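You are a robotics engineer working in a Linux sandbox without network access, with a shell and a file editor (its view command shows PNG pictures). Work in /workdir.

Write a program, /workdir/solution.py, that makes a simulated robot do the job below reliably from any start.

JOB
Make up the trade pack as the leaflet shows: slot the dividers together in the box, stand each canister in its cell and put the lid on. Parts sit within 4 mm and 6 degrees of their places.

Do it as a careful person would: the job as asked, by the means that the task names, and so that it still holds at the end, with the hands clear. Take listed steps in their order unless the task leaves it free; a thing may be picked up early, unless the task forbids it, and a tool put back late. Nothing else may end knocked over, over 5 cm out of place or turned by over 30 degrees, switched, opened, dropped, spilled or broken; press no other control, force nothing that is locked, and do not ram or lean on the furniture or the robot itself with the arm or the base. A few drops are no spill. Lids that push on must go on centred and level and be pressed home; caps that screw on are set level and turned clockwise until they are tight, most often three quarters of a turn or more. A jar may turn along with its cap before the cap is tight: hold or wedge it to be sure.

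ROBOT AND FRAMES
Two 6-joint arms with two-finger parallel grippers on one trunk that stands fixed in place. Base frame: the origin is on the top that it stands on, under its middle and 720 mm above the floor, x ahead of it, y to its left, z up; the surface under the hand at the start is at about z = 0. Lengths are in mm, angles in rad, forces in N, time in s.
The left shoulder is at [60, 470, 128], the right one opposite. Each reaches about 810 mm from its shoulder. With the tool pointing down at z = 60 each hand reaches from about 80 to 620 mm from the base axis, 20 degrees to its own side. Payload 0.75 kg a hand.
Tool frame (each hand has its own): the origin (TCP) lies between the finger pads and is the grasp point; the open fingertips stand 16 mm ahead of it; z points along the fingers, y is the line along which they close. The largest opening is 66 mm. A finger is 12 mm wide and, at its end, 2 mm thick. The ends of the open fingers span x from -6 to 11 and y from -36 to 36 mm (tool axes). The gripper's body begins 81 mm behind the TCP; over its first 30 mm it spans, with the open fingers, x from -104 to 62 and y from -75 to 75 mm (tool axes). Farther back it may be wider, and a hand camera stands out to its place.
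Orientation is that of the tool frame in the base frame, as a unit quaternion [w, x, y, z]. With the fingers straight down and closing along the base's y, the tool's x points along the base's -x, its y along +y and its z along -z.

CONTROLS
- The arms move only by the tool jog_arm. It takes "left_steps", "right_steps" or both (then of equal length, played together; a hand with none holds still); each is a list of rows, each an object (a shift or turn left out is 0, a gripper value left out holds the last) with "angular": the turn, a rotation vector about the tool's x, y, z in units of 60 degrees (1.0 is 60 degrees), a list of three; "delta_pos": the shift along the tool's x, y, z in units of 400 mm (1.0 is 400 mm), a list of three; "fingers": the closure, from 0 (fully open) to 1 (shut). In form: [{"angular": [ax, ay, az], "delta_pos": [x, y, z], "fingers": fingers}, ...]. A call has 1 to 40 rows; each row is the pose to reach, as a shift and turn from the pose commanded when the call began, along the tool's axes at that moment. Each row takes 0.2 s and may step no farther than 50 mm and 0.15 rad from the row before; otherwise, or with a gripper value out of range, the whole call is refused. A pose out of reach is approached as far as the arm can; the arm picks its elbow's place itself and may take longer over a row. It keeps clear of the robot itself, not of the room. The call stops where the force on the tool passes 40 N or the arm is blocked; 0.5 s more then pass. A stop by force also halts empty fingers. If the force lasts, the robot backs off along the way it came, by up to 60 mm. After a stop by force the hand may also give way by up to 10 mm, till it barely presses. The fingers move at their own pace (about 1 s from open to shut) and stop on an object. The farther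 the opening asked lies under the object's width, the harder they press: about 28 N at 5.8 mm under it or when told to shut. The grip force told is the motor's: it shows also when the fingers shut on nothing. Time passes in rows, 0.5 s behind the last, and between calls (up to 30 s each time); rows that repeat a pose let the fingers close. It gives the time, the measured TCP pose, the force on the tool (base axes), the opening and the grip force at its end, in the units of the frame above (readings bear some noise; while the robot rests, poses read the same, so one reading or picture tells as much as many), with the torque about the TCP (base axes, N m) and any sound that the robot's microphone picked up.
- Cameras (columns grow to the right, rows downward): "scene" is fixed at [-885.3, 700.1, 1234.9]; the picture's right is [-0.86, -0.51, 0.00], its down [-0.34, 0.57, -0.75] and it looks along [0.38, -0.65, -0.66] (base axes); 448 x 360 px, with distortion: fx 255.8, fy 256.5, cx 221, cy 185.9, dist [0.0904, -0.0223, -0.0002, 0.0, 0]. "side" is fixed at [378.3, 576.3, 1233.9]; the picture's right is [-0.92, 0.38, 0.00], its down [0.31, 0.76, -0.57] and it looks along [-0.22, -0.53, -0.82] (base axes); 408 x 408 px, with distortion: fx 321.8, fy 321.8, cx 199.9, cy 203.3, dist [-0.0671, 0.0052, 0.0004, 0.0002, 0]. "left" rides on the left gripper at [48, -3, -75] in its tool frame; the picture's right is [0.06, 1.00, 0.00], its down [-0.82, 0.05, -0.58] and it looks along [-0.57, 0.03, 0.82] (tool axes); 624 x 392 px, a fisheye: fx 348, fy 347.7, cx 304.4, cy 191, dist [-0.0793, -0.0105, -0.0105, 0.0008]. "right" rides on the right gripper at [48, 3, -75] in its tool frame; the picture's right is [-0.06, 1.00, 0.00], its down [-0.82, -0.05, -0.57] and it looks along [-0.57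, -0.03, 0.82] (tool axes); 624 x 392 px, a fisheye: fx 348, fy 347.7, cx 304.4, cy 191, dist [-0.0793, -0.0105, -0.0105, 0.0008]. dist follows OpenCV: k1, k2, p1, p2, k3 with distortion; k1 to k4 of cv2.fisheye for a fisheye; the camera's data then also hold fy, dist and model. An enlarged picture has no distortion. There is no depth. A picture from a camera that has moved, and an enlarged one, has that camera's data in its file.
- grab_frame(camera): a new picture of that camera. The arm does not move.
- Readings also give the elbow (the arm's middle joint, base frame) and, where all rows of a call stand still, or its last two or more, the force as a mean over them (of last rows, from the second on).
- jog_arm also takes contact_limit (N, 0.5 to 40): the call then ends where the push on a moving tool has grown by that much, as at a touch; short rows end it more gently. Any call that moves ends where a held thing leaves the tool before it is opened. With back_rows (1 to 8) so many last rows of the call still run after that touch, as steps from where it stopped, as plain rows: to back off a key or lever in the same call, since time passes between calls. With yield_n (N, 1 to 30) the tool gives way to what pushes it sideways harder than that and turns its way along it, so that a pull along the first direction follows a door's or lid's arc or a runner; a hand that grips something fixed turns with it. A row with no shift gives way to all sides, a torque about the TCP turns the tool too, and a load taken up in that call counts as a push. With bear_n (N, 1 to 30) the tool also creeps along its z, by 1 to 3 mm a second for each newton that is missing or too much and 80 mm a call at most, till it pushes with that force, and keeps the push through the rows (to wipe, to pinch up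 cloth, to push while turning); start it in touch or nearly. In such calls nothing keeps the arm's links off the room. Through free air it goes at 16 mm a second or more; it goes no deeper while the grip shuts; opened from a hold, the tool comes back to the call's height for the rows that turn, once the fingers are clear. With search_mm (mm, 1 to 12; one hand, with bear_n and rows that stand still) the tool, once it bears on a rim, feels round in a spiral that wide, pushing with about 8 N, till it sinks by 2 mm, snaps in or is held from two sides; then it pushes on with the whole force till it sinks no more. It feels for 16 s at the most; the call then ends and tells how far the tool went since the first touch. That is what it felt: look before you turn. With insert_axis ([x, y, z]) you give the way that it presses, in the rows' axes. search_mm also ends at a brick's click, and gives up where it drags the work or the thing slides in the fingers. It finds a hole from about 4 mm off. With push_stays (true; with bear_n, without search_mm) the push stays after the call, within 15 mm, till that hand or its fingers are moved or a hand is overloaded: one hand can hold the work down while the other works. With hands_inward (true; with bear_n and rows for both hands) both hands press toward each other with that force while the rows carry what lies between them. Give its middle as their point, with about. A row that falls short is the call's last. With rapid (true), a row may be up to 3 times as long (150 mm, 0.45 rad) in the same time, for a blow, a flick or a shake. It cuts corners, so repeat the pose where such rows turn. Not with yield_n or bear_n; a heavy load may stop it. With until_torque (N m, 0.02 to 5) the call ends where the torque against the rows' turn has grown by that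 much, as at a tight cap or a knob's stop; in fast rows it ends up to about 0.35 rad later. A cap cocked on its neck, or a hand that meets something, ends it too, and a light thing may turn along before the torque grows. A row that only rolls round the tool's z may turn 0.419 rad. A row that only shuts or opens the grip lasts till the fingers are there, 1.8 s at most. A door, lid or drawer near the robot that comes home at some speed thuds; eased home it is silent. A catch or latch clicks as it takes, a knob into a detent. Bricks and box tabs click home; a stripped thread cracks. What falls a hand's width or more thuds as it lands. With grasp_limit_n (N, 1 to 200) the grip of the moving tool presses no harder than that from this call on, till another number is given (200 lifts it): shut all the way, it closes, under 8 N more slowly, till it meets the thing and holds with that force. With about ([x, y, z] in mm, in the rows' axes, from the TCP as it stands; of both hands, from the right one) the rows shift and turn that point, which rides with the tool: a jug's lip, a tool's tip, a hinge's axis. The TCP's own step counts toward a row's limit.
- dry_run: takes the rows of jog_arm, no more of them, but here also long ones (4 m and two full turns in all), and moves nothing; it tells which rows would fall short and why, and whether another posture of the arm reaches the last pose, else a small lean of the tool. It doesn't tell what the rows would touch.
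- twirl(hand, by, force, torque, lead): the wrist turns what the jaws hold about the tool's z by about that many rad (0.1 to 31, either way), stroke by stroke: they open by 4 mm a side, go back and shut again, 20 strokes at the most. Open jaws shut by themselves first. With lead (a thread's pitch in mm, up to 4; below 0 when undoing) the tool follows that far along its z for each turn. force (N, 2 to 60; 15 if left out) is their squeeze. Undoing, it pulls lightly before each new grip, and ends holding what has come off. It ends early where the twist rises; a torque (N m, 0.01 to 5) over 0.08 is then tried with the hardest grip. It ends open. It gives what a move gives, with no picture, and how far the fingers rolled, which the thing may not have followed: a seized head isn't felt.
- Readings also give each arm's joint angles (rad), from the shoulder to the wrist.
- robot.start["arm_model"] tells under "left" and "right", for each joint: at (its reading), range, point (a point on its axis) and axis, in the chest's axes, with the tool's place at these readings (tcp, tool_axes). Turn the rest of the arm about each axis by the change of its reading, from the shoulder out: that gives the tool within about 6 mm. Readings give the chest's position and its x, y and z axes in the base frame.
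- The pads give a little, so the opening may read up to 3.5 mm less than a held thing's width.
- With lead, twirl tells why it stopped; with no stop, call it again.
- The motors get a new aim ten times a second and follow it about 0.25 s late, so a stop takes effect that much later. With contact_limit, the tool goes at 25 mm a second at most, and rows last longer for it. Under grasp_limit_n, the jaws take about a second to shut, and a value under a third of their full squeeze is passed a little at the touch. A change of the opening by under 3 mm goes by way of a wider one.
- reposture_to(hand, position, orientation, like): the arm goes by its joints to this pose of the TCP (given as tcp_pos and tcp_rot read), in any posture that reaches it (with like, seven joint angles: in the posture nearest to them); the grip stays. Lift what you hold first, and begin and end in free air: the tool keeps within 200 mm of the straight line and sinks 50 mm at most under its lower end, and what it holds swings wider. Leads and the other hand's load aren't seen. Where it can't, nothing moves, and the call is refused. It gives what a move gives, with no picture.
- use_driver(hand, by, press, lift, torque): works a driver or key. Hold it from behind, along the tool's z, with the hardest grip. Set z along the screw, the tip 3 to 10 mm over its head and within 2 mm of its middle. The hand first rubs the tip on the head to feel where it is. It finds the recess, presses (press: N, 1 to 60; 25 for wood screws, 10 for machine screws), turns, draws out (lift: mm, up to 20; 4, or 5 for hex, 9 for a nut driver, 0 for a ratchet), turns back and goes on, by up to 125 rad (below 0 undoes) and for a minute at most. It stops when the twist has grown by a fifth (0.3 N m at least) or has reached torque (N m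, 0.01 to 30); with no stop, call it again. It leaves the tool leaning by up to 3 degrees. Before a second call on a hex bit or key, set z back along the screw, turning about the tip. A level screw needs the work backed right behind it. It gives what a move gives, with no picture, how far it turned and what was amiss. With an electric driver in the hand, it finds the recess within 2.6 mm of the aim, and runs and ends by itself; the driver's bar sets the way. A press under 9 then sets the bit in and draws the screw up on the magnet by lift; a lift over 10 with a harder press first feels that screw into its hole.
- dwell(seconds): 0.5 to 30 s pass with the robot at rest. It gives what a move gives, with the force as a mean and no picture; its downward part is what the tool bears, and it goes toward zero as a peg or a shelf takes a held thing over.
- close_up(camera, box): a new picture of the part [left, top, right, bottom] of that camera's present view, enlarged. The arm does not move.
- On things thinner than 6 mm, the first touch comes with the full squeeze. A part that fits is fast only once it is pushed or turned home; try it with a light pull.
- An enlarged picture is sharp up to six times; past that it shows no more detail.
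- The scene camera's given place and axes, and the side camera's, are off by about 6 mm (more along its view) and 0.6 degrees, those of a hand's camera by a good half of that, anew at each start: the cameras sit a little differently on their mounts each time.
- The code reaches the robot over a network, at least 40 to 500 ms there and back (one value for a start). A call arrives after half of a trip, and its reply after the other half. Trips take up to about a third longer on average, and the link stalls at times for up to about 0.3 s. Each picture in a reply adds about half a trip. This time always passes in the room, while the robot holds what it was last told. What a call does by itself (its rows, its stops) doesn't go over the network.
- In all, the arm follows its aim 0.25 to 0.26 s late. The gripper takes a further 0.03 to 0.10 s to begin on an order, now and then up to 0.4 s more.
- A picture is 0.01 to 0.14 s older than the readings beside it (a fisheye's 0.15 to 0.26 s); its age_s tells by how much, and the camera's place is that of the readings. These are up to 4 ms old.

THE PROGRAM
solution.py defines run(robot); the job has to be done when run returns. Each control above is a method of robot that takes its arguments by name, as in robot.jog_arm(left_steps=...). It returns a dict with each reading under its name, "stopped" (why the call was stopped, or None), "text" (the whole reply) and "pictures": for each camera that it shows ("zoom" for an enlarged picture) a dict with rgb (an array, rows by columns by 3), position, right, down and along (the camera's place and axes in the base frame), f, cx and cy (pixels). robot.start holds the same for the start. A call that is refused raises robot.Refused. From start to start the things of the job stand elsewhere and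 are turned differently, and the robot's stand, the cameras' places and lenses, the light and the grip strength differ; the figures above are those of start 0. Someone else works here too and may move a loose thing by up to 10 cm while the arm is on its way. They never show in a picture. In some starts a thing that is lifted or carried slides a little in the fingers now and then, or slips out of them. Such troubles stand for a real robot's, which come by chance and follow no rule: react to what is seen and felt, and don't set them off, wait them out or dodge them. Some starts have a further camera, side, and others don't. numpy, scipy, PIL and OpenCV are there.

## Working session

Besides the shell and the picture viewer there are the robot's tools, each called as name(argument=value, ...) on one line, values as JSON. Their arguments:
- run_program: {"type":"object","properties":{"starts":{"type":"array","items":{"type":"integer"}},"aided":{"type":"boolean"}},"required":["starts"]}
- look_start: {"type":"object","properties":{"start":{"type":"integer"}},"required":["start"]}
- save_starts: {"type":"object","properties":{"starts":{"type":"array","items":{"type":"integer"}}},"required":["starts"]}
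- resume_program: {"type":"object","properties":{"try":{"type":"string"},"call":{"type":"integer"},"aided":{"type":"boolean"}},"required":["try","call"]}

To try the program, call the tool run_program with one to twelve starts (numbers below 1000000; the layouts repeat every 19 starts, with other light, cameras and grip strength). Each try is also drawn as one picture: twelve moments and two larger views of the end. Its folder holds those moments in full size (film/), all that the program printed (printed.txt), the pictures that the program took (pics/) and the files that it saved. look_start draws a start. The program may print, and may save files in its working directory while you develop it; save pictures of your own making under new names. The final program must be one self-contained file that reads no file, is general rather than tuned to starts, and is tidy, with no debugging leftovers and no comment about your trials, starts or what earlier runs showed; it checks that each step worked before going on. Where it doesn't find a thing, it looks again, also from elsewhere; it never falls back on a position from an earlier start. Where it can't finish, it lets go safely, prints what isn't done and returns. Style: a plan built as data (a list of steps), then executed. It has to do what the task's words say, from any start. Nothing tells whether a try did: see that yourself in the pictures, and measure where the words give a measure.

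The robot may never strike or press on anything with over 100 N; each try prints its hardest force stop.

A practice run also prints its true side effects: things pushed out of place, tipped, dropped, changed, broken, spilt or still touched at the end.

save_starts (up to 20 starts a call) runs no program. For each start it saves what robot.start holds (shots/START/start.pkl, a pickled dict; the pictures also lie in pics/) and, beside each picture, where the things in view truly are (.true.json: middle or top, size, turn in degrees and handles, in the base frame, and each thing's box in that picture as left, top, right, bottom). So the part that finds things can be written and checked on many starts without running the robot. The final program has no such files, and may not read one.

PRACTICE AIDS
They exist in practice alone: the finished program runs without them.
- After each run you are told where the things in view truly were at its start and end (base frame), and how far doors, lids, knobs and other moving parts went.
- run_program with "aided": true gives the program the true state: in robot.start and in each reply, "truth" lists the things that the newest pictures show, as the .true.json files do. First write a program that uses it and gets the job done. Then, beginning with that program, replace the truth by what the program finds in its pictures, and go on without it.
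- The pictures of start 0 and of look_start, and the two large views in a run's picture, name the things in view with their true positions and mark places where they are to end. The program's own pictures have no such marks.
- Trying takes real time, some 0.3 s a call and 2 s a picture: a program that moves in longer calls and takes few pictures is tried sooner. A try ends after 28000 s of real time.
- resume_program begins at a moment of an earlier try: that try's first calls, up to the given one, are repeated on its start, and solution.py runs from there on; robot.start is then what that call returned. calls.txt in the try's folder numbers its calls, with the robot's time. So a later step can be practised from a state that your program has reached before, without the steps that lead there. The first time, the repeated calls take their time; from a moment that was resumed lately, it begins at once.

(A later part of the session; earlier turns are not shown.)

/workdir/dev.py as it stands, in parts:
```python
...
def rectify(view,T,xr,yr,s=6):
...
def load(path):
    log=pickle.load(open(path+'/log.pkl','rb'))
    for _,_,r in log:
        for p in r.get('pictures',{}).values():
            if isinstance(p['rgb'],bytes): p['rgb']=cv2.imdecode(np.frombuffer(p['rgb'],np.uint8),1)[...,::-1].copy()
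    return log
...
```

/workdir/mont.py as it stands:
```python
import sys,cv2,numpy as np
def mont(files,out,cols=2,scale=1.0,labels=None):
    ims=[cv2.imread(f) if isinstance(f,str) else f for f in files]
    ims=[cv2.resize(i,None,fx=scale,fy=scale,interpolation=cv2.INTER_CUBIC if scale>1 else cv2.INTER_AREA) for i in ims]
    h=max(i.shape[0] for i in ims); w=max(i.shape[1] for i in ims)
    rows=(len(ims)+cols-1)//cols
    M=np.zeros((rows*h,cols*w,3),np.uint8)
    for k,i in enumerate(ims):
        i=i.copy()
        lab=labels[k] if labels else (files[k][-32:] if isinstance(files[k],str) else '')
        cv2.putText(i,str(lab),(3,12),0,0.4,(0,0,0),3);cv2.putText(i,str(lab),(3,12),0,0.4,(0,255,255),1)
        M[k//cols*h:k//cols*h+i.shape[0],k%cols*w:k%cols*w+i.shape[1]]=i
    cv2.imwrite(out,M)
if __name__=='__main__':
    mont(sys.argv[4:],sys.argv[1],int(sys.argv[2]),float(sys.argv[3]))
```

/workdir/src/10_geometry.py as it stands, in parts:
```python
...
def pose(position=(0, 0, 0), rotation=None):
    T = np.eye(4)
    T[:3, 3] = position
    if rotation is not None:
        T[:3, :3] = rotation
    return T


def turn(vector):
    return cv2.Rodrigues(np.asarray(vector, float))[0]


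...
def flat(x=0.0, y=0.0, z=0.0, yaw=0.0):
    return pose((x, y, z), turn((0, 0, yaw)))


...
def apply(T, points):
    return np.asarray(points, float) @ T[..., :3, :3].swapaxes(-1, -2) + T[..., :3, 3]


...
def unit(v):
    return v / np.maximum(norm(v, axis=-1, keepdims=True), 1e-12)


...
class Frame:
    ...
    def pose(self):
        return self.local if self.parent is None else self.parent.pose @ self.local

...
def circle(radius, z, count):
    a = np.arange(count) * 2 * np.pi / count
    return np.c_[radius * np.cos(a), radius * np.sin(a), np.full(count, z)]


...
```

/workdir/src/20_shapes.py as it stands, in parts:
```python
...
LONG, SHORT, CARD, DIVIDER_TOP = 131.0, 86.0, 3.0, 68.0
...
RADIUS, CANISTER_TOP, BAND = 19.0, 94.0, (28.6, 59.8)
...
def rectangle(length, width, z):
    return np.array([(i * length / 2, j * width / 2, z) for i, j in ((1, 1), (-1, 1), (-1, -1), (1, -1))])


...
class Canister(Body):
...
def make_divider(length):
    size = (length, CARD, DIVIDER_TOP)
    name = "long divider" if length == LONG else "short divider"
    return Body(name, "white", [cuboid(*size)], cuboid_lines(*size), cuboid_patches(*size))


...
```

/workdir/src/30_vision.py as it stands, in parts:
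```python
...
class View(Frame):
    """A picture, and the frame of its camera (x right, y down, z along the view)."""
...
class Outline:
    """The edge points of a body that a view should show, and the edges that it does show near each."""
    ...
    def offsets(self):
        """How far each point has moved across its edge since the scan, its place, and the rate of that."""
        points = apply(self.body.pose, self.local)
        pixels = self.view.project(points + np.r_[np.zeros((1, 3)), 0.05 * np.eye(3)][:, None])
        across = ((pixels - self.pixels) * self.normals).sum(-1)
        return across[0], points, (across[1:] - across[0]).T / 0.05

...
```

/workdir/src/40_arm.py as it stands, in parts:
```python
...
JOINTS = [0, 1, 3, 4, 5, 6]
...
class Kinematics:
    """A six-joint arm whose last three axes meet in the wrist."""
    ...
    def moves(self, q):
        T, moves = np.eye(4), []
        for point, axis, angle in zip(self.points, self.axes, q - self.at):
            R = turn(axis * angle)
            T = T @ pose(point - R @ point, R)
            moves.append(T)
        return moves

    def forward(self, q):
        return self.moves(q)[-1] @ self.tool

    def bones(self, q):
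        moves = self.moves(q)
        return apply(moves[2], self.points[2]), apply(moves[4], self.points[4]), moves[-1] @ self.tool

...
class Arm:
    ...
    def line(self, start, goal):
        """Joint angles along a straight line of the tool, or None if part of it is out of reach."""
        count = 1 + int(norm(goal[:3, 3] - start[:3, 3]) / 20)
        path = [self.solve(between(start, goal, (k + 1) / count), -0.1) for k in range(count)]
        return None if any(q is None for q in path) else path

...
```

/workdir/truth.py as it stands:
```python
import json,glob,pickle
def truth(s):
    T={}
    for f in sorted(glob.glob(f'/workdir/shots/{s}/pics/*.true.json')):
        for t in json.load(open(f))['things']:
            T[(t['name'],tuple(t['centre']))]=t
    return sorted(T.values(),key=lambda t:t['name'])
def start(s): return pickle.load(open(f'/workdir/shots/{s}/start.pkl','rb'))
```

```bash
cd /workdir && cat > t8.py <<'E'
from dev import *
def torques(K,r,side):
    q=np.array(r[side+'_joint angles'])[JOINTS];M=K.moves(q);p=np.array(r[side+'_tcp_pos']);F=np.array(r[side+'_ft_force']);m=np.array(r[side+'_moment'])
    return np.array([(T[:3,:3]@a)@(np.cross((p-apply(T,o))/1e3,F)+m) for T,a,o in zip(M,K.axes,K.points)])
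ims=[]
for run in sys.argv[1:]:
  L=pickle.load(open(f'runs/{run}/log.pkl','rb'));D=[d for d in pickle.load(open(f'runs/{run}/data.pkl','rb')) if d[1]=='move']
  A=[np.full((240,240,3),255,np.uint8) for _ in range(12)]
  for side,col in (('left',(0,0,255)),('right',(255,0,0))):
    K=Kinematics(L[0][2],side);M=[d for d in D if d[2]==side]
    tau=np.array([torques(K,L[d[0]][2],side) for d in M]);q=np.array([d[5] for d in M]);lag=(q-np.array([d[4] for d in M]))*1e3;dq=np.diff(q,axis=0)*1e3
    small=abs(dq).max(1)<160;dt=np.diff(tau,axis=0);dl=np.diff(lag,axis=0)
    k=[(dt[small,j]@dl[small,j])/(dt[small,j]@dt[small,j]) for j in range(6)]
    print(run,side,'tau90',np.percentile(abs(tau),90,axis=0),'mrad/Nm',np.array(k).round(),'sd',dl[small].std(0).round(1),(dl-dt*k)[small].std(0).round(1))
    for j in range(6):
        sc=100/[1,3,2,.4,.5,.2][j]
        for i in np.nonzero(small)[0]:
            cv2.circle(A[j],(int(120+np.arcsinh(dq[i,j]/3)*24),int(120-tau[i+1,j]*sc)),2,col,-1)
            cv2.circle(A[6+j],(int(120+dt[i,j]*sc/2),int(120-dl[i,j]*3)),2,col,-1)
  for a in A: cv2.line(a,(120,0),(120,240),(180,)*3);cv2.line(a,(0,120),(240,120),(180,)*3);cv2.rectangle(a,(0,0),(239,239),0)
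  ims+=A
mont(ims,'v/a.png',6,1)
E
python3 t8.py 009_start98 009_start95
```

```text
009_start98 left tau90 [0.35 1.92 2.4  0.23 1.5  0.04] mrad/Nm [  2.   4.   3.   2.  -1. -23.] sd [ 2.  11.1  9.7  3.6  6.4  4.3] [1.8 7.7 7.4 3.6 6.2 4.3]
009_start98 right tau90 [0.46 1.65 3.12 0.21 2.54 0.04] mrad/Nm [-0.  4.  4.  5. -1. -2.] sd [ 2.2 10.7  9.5  2.5  5.9  3.6] [2.2 8.5 6.2 2.3 5.8 3.6]
009_start95 left tau90 [0.38 2.   2.31 0.25 1.42 0.05] mrad/Nm [  2.   5.   4.   2.   2. -23.] sd [ 2.6 12.   9.3  3.1  7.3  4.5] [2.5 6.1 6.8 3.1 7.2 4.4]
009_start95 right tau90 [0.4  1.55 2.8  0.17 2.13 0.04] mrad/Nm [ 2.  3.  2. -4. -1. 20.] sd [ 2.4 12.2  9.7  3.   8.   2.9] [ 2.2 11.7  8.3  3.   7.9  2.8]
```

View /workdir/v/a.png

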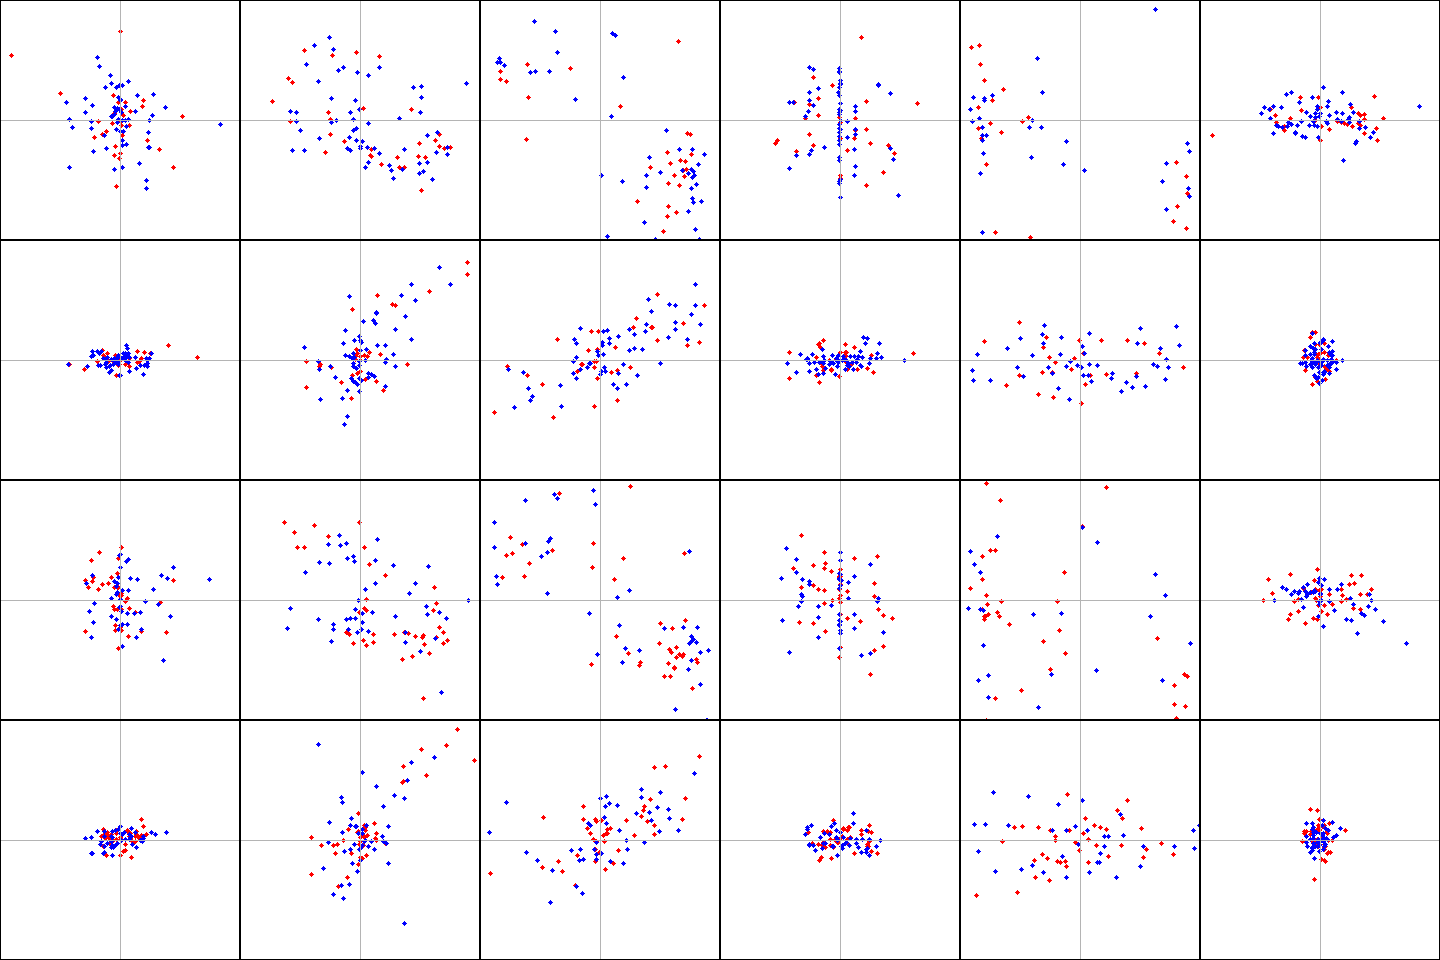

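```bash
cd /workdir && cat > t8.py <<'E'
from dev import *
S=[]
for run in sys.argv[1:]:
  L=pickle.load(open(f'runs/{run}/log.pkl','rb'));D=[d for d in pickle.load(open(f'runs/{run}/data.pkl','rb')) if d[1]=='move']
  for side in ('left','right'):
    K=Kinematics(L[0][2],side);M=[d for d in D if d[2]==side]
    q=np.array([d[5] for d in M]);aim=np.array([d[4] for d in M]);lag=(q-aim)*1e3
    lag[:,1]-=np.array([.035*norm(K.bones(x)[1][:2]-K.shoulder[:2]) for x in q])
    J=np.array([[(apply(K.forward(x+1e-3*e),(0,0,60))-apply(K.forward(x),(0,0,60))) for e in np.eye(6)] for x in q])
    S.append((q*1e3,aim*1e3,lag,J))
def run(f,a,w):
    E=[];R=[];down=[]
    for q,aim,lag,J in S:
        s=np.zeros(6);b=lag[0].copy()
        for i in range(1,len(q)):
            d=aim[i]-aim[i-1];s=np.clip(s+d/(f*w),-1,1);e=lag[i]-(b-f*s);small=abs(d).max()<160
            b=b+(a if small else np.maximum(a,.7))*e
            if small and abs(aim[i-1]-aim[i-2]).max()<160: E.append(e@J[i]);R.append(e);down.append(d[4]<-15 and (aim[i-1]-aim[i-2])[4]<-15)
    return np.array(E),np.array(R),np.array(down)
rms=lambda x:np.sqrt((x**2).mean(0))
E,R,dn=run(np.full(6,1e-3),np.ones(6),1);print(rms(E),rms(E[dn]),rms(R),dn.sum())
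o=least_squares(lambda x:run(x[:6],x[6:12],x[12])[1].ravel(),np.r_[2,10,8,3,4,3,np.full(6,.6),1.2],loss='soft_l1',f_scale=3,bounds=(0.01,30));print(o.x)
E,R,dn=run(o.x[:6],o.x[6:12],o.x[12]);print(rms(E),rms(E[dn]),rms(R))
for a in (.3,.5,.7,1):
    E,R,dn=run(o.x[:6],np.full(6,a),o.x[12]);print(a,rms(E),rms(E[dn]),rms(R))
E
python3 t8.py 009_start98 009_start95; tail -8 runs/009_start98/notes.txt | sed 's/  */ /g';  tail -4 runs/009_start95/notes.txt | sed 's/  */ /g'; python3 mont.py v/a.png 2 0.8 $(ls runs/009_start98/o*.jpg | tail -2) $(ls runs/009_start95/o*.jpg | tail -2)
```

```text
[1.44 2.26 6.99] [0.87 1.11 3.68] [ 2.05 11.7   9.97  2.71  7.02  3.63] 39
[ 1.63 12.33  6.52  2.01  2.99  1.97  0.63  0.64  0.46  0.65  0.36  0.5   0.96]
[0.64 0.9  1.96] [0.72 0.8  1.91] [1.57 3.74 5.31 2.09 4.56 3.  ]
0.3 [0.74 0.99 2.35] [0.85 0.87 2.1 ] [1.73 4.18 5.58 2.28 4.61 3.1 ]
0.5 [0.66 0.9  2.02] [0.75 0.81 1.96] [1.59 3.79 5.3  2.11 4.6  3.  ]
0.7 [0.63 0.89 1.93] [0.7  0.82 1.96] [1.57 3.76 5.44 2.1  4.86 3.04]
1 [0.63 0.95 2.02] [0.69 0.9  2.17] [1.64 4.09 6.05 2.26 5.6  3.24]
[309] miss [ -0.19 -0.57 101.48 -0.49 0.27 -0.03] F [ 3.6 12. 4.3] w 37.2
[312] locate box 0.79/207 [0.48 0.31 0.01] blue canister 0.63/171 [-0.15 -0.27 1.35] tools [-0.82 0.25 0.2 ] [0.13 0.9 1.88]
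[312] miss [-1.71 0.08 68.67 -1.5 0.96 -0.12] F [ 4.8 12.9 1.5] w 37.2
[315] locate box 0.81/200 [ 0.37 -0.3 -0. ] blue canister 0.63/182 [-0.54 -0.27 -0.35] tools [-0.25 0.16 0.3 ] [ 0.1 0.39 -0.57]
[315] miss [ 1.04 -0.28 77.29 -0.16 0.17 -0.15] F [ 6.4 15.5 3.4] w 37.2
[318] locate box 0.79/204 [ 0.06 0.24 -0. ] blue canister 0.65/181 [ 0.02 -0.01 -0.26] tools [-0.09 0.18 0.09] [ 0.18 0.16 -0.25]
[318] miss [ 0.14 -0.13 75.4 -0.21 0.02 0.13] F [ 5.2 15.7 2.6] w 37.2
[321] locate box 0.78/218 [-0.24 0.29 0. ] blue canister 0.56/144 [ 1.12 -0.25 0.37] tools [ 0.05 0.13 -0.24] [ 0.17 -0.15 0.28]
[296] miss [-0.58 0.85 88.1 0.99 0.6 -0.01] F [ -1.9 -11.6 -4.6] w 36.9
[299] locate box 0.82/308 [-0.07 -0.15 0. ] red canister 0.64/271 [-0.22 -0.39 -0.07] tools [ 0.43 0.15 -0.06] [ 0.16 -0.39 0. ]
[299] miss [-0.33 0.09 79.04 0.16 0.01 0.1 ] F [-0.9 -5.4 0.3] w 36.9
[302] locate box 0.87/334 [-1.12 1.78 0.01] red canister 0.60/236 [-0.25 0.12 0.1 ] tools [-0.72 -0.49 -0.21] [-0.49 0.34 1.55]
```

View /workdir/v/a.png

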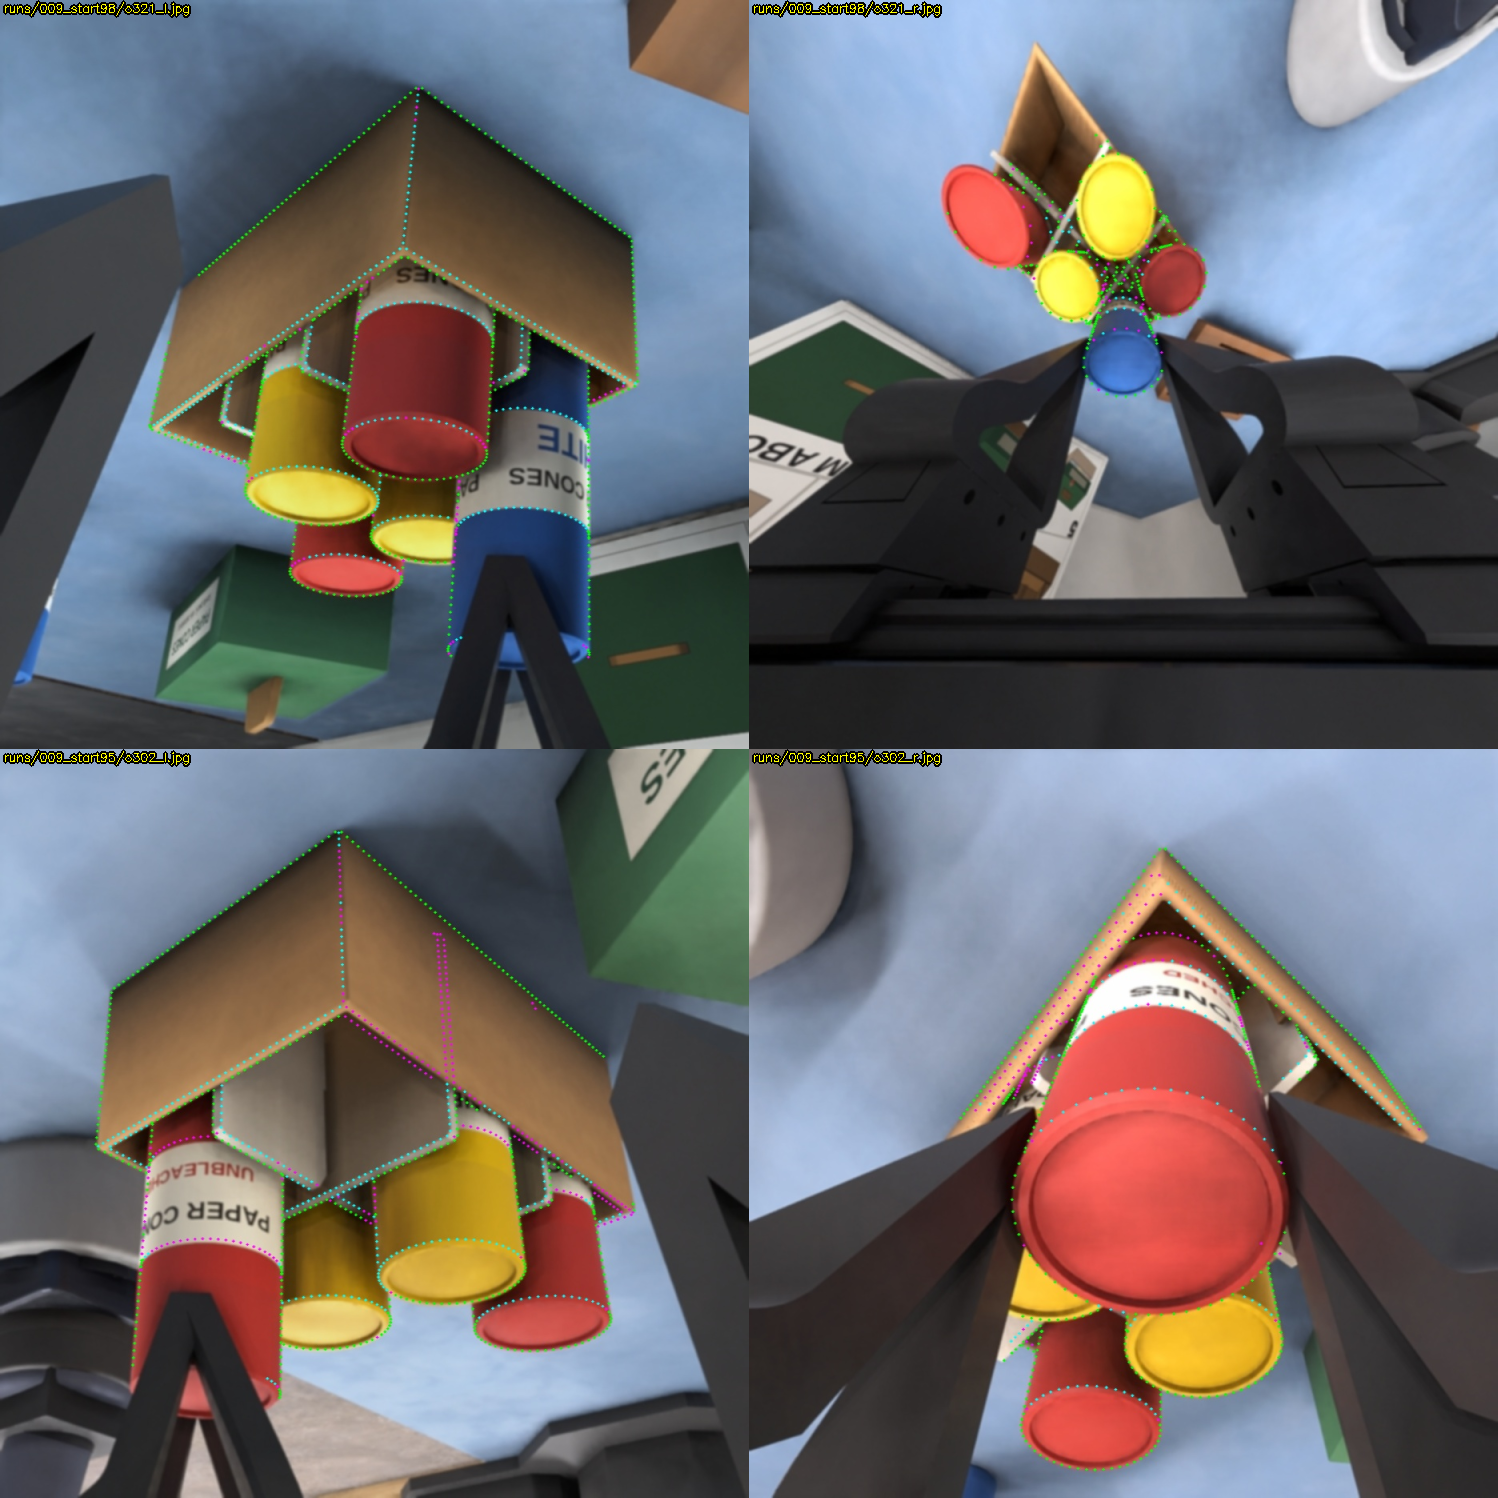

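```bash
cd /workdir && cat >> dev.py <<'E'
class Replay:
    """feeds a logged run back to the program (valid while it makes the same calls)"""
    class Refused(Exception): pass
    class End(BaseException): pass
    def __init__(s,L): s.L=L;s.start=L[0][2];s.i=0
    def __getattr__(s,name):
        def call(**kw):
            s.i+=1
            if s.i>=len(s.L) or s.L[s.i][0]!=name: raise Replay.End(s.i)
            return s.L[s.i][2]
        return call
E
cat > t10.py <<'E'
from dev import *
import dev,copy
dev.note=lambda *a:None
for run in ('009_start98','009_start95'):
    R=Replay(load('runs/'+run));SN=[]
    def ov(fit,views):
        SN.append((R.i,[(R.i-len(views)+1+k,v.pose,v.cover.astype(np.float16),v.arm.gains) for k,v in enumerate(views)],[(f.name,f.pose,f.parent.__class__.__name__) for f in fit.frames if isinstance(f,Body)]))
    dev.overlay=ov
    try: dev.run(R)
    except Replay.End as e: print('ended',e)
    pickle.dump(SN,open(f'runs/{run}/snap.pkl','wb'));print(len(SN))
E
python3 t10.py; cat > t11.py <<'E'
from dev import *
def snaps(run):
    L=load('runs/'+run)
    for i,vs,bs in pickle.load(open(f'runs/{run}/snap.pkl','rb')):
        def mk():
            V=[]
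            for k,T,c,g in vs:
                v=View(list(L[k][2]['pictures'].values())[0],T,None,g);v.cover=c.astype(float);V.append(v)
            B=[]
            for n,T,p in bs:
                b=Canister(n.split()[0]) if 'canister' in n else {'box':make_box,'lid':make_lid,'rack':make_rack,'long divider':lambda:make_divider(LONG),'short divider':lambda:make_divider(SHORT)}[n]();b.riders=[];b.local=T;b.held=p=='Frame';B.append(b)
            return V,B
        yield i,[(n,p,T[2,3]) for n,T,p in bs],mk
if __name__=='__main__':
  ims=[];seen=set()
  for i,info,mk in snaps('009_start95'):
    h=[x for x in info if x[1]=='Frame']
    if h and h[0][0] not in seen and h[0][0]!='box':
        seen.add(h[0][0]);V,B=mk();b=[b for b in B if b.held][0];v=V[0]
        if 'can' in b.name:
            e=apply(inv(b.pose),v.pose[:3,3]);T=b.pose@flat(yaw=np.arctan2(e[1],e[0])+np.pi/2)
            ims.append(np.hstack([rectify(v,T@pose((0,-d,0),turn((np.pi/2,0,0))),(-25,25),(-5,100),5) for d in (0,19)]+[cv2.copyMakeBorder(rectify(V[1],b.pose@pose((0,0,94)),(-25,25),(-25,25),5),0,275,0,0,0)]))
        else: ims.append(rectify(v,b.pose@pose((0,np.sign(apply(inv(b.pose),v.pose[:3,3])[1])*1.5,0),turn((np.pi/2,0,0))),(-75,75),(-15,80),5))
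  mont(ims,'v/a.png',2,1)
E
python3 t11.py
```

```text
Not done: first blue canister in its cell (it, or the box, does not show where it should).
89
Not done: second red canister in its cell (it, or the box, does not show where it should).
82
```

View /workdir/v/a.png

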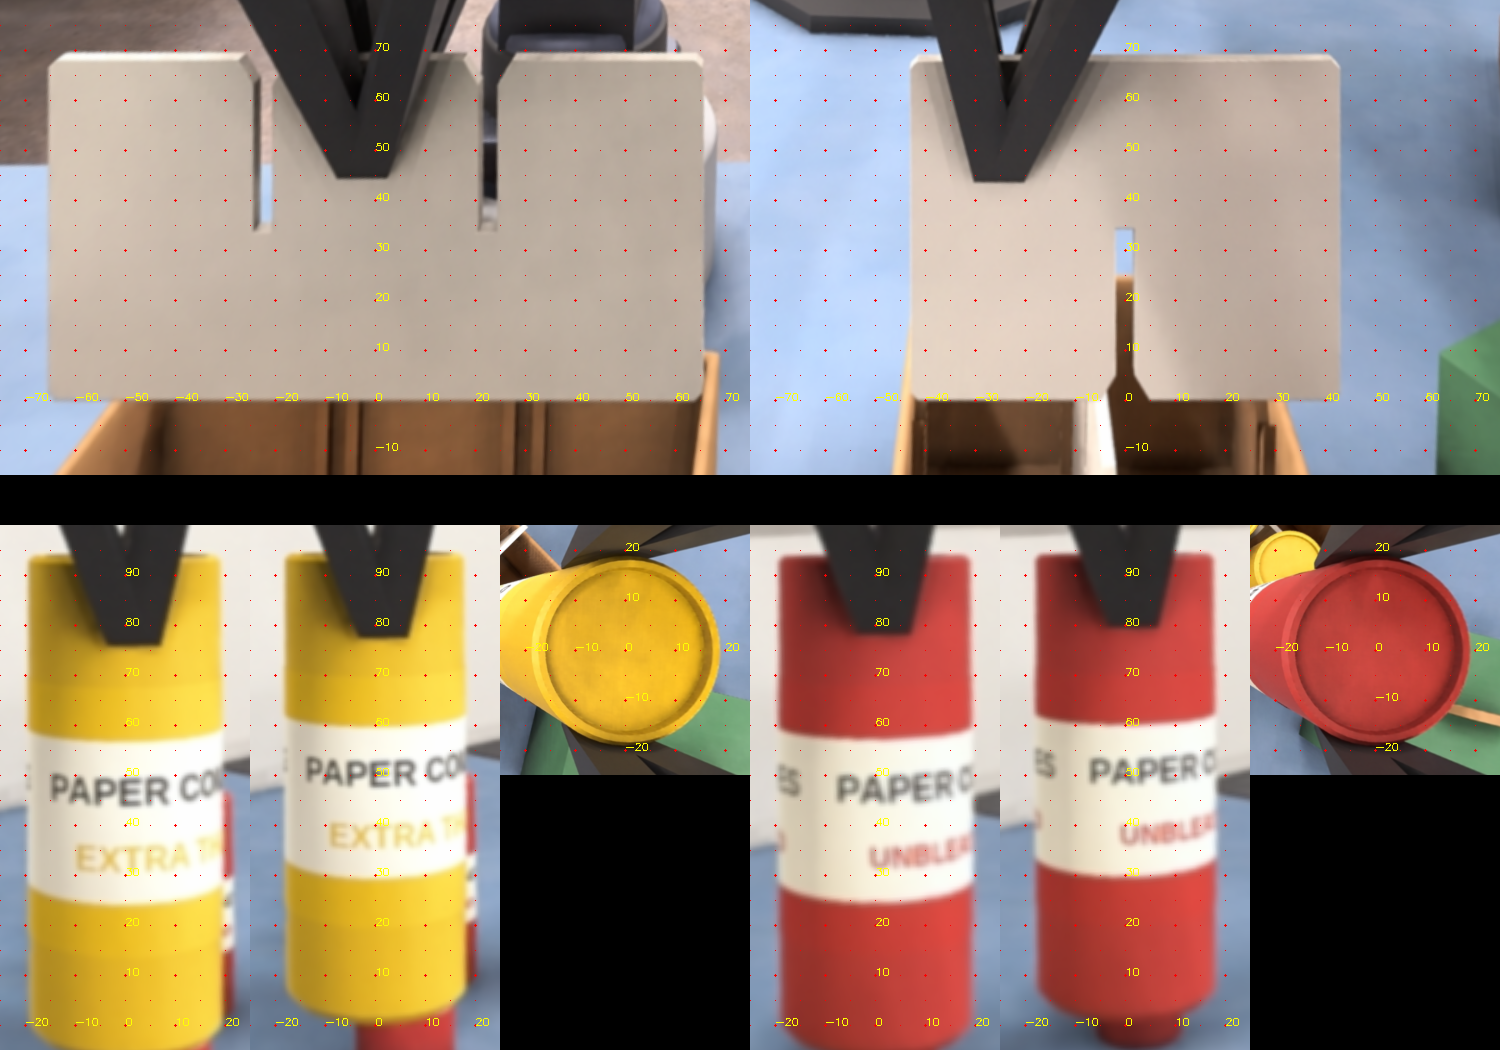

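```bash
cd /workdir && cat > t12.py <<'E'
from t11 import *
import collections
H=collections.defaultdict(list)
for run in ('009_start95','009_start98'):
  for n,(i,info,mk) in enumerate(snaps(run)):
    if n%2: continue
    V,B=mk()
    for v in V:
        if v.focal[0]<300: continue
        for b in B:
            o=Outline(v,b,B,10)
            if o.count<6: continue
            now,pts,rate=o.offsets();e=unit(apply(inv(b.pose),v.pose[:3,3])[:2])
            for k in range(o.count):
                l=o.local[k];r=rate[k]@b.pose[:3,:3]
                if 'can' in b.name:
                    c=unit(l[:2])@e;ring=min(abs(l[2]-np.array([0,*BAND,94])))<1e-6
                    if not ring: key,d=('side',),np.r_[unit(l[:2]),0]
                    elif abs(c)>.75: key,d=('ring',round(l[2]),'near' if c>0 else 'far','steep' if v.focal[0]<500 else 'flat'),np.array([0,0,1.])
                    elif abs(c)<.3 and l[2]>90: key,d=('topside',),np.r_[unit(l[:2]),0]
                    else: continue
                elif b.name=='box' and (l[2]<.01 or l[2]>57.99):
                    ax=0 if abs(l[0])>66.2 and abs(l[1])<43 else 1;key,d=('box',round(l[2]),'xy'[ax],round(abs(l[ax]),1)),np.eye(3)[ax]*np.sign(l[ax])
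                else: continue
                g=r@d
                if abs(g)>.8: H[key].append(np.histogram(o.places[k]/g,np.arange(-3.125,3.2,.25),weights=o.rating[k])[0])
for k in sorted(H):
    h=np.mean(H[k],0);print(k,len(H[k]),''.join('|'*(j==12)+str(min(9,int(x*30)))+'|'*(j==12) for j,x in enumerate(h)))
E
python3 t12.py | sed 's/np.float64//g'
```

```text
('box', 0, 'x', (68.8)) 2376 000010110002|9|100000000000
('box', 0, 'y', (46.3)) 3490 000000100002|9|000000000000
('box', 58, 'x', (66.3)) 4132 000000000001|7|300000000710
('box', 58, 'x', (68.8)) 4174 015300000001|9|100000000000
('box', 58, 'y', (43.8)) 6419 000000000001|3|210000002500
('box', 58, 'y', (46.3)) 7175 002210000003|9|100000000000
('ring', 0, 'near', 'flat') 211 000000000000|3|352243100000
('ring', 0, 'near', 'steep') 30 000000000000|0|296210000000
('ring', 29, 'near', 'flat') 394 000000000000|0|133110000000
('ring', 29, 'near', 'steep') 30 000000000000|0|048000000000
('ring', 60, 'near', 'flat') 742 000000000000|3|221000000000
('ring', 60, 'near', 'steep') 103 000000000001|2|022000000000
('ring', 94, 'far', 'flat') 960 001111013115|9|311100000000
('ring', 94, 'far', 'steep') 374 000010000013|9|300000000000
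('ring', 94, 'near', 'flat') 933 000001000001|3|310001100000
('ring', 94, 'near', 'steep') 266 000000000000|2|320000000000
('side',) 7568 000000011111|7|730000000000
('topside',) 1158 000210001322|9|411000000000
```

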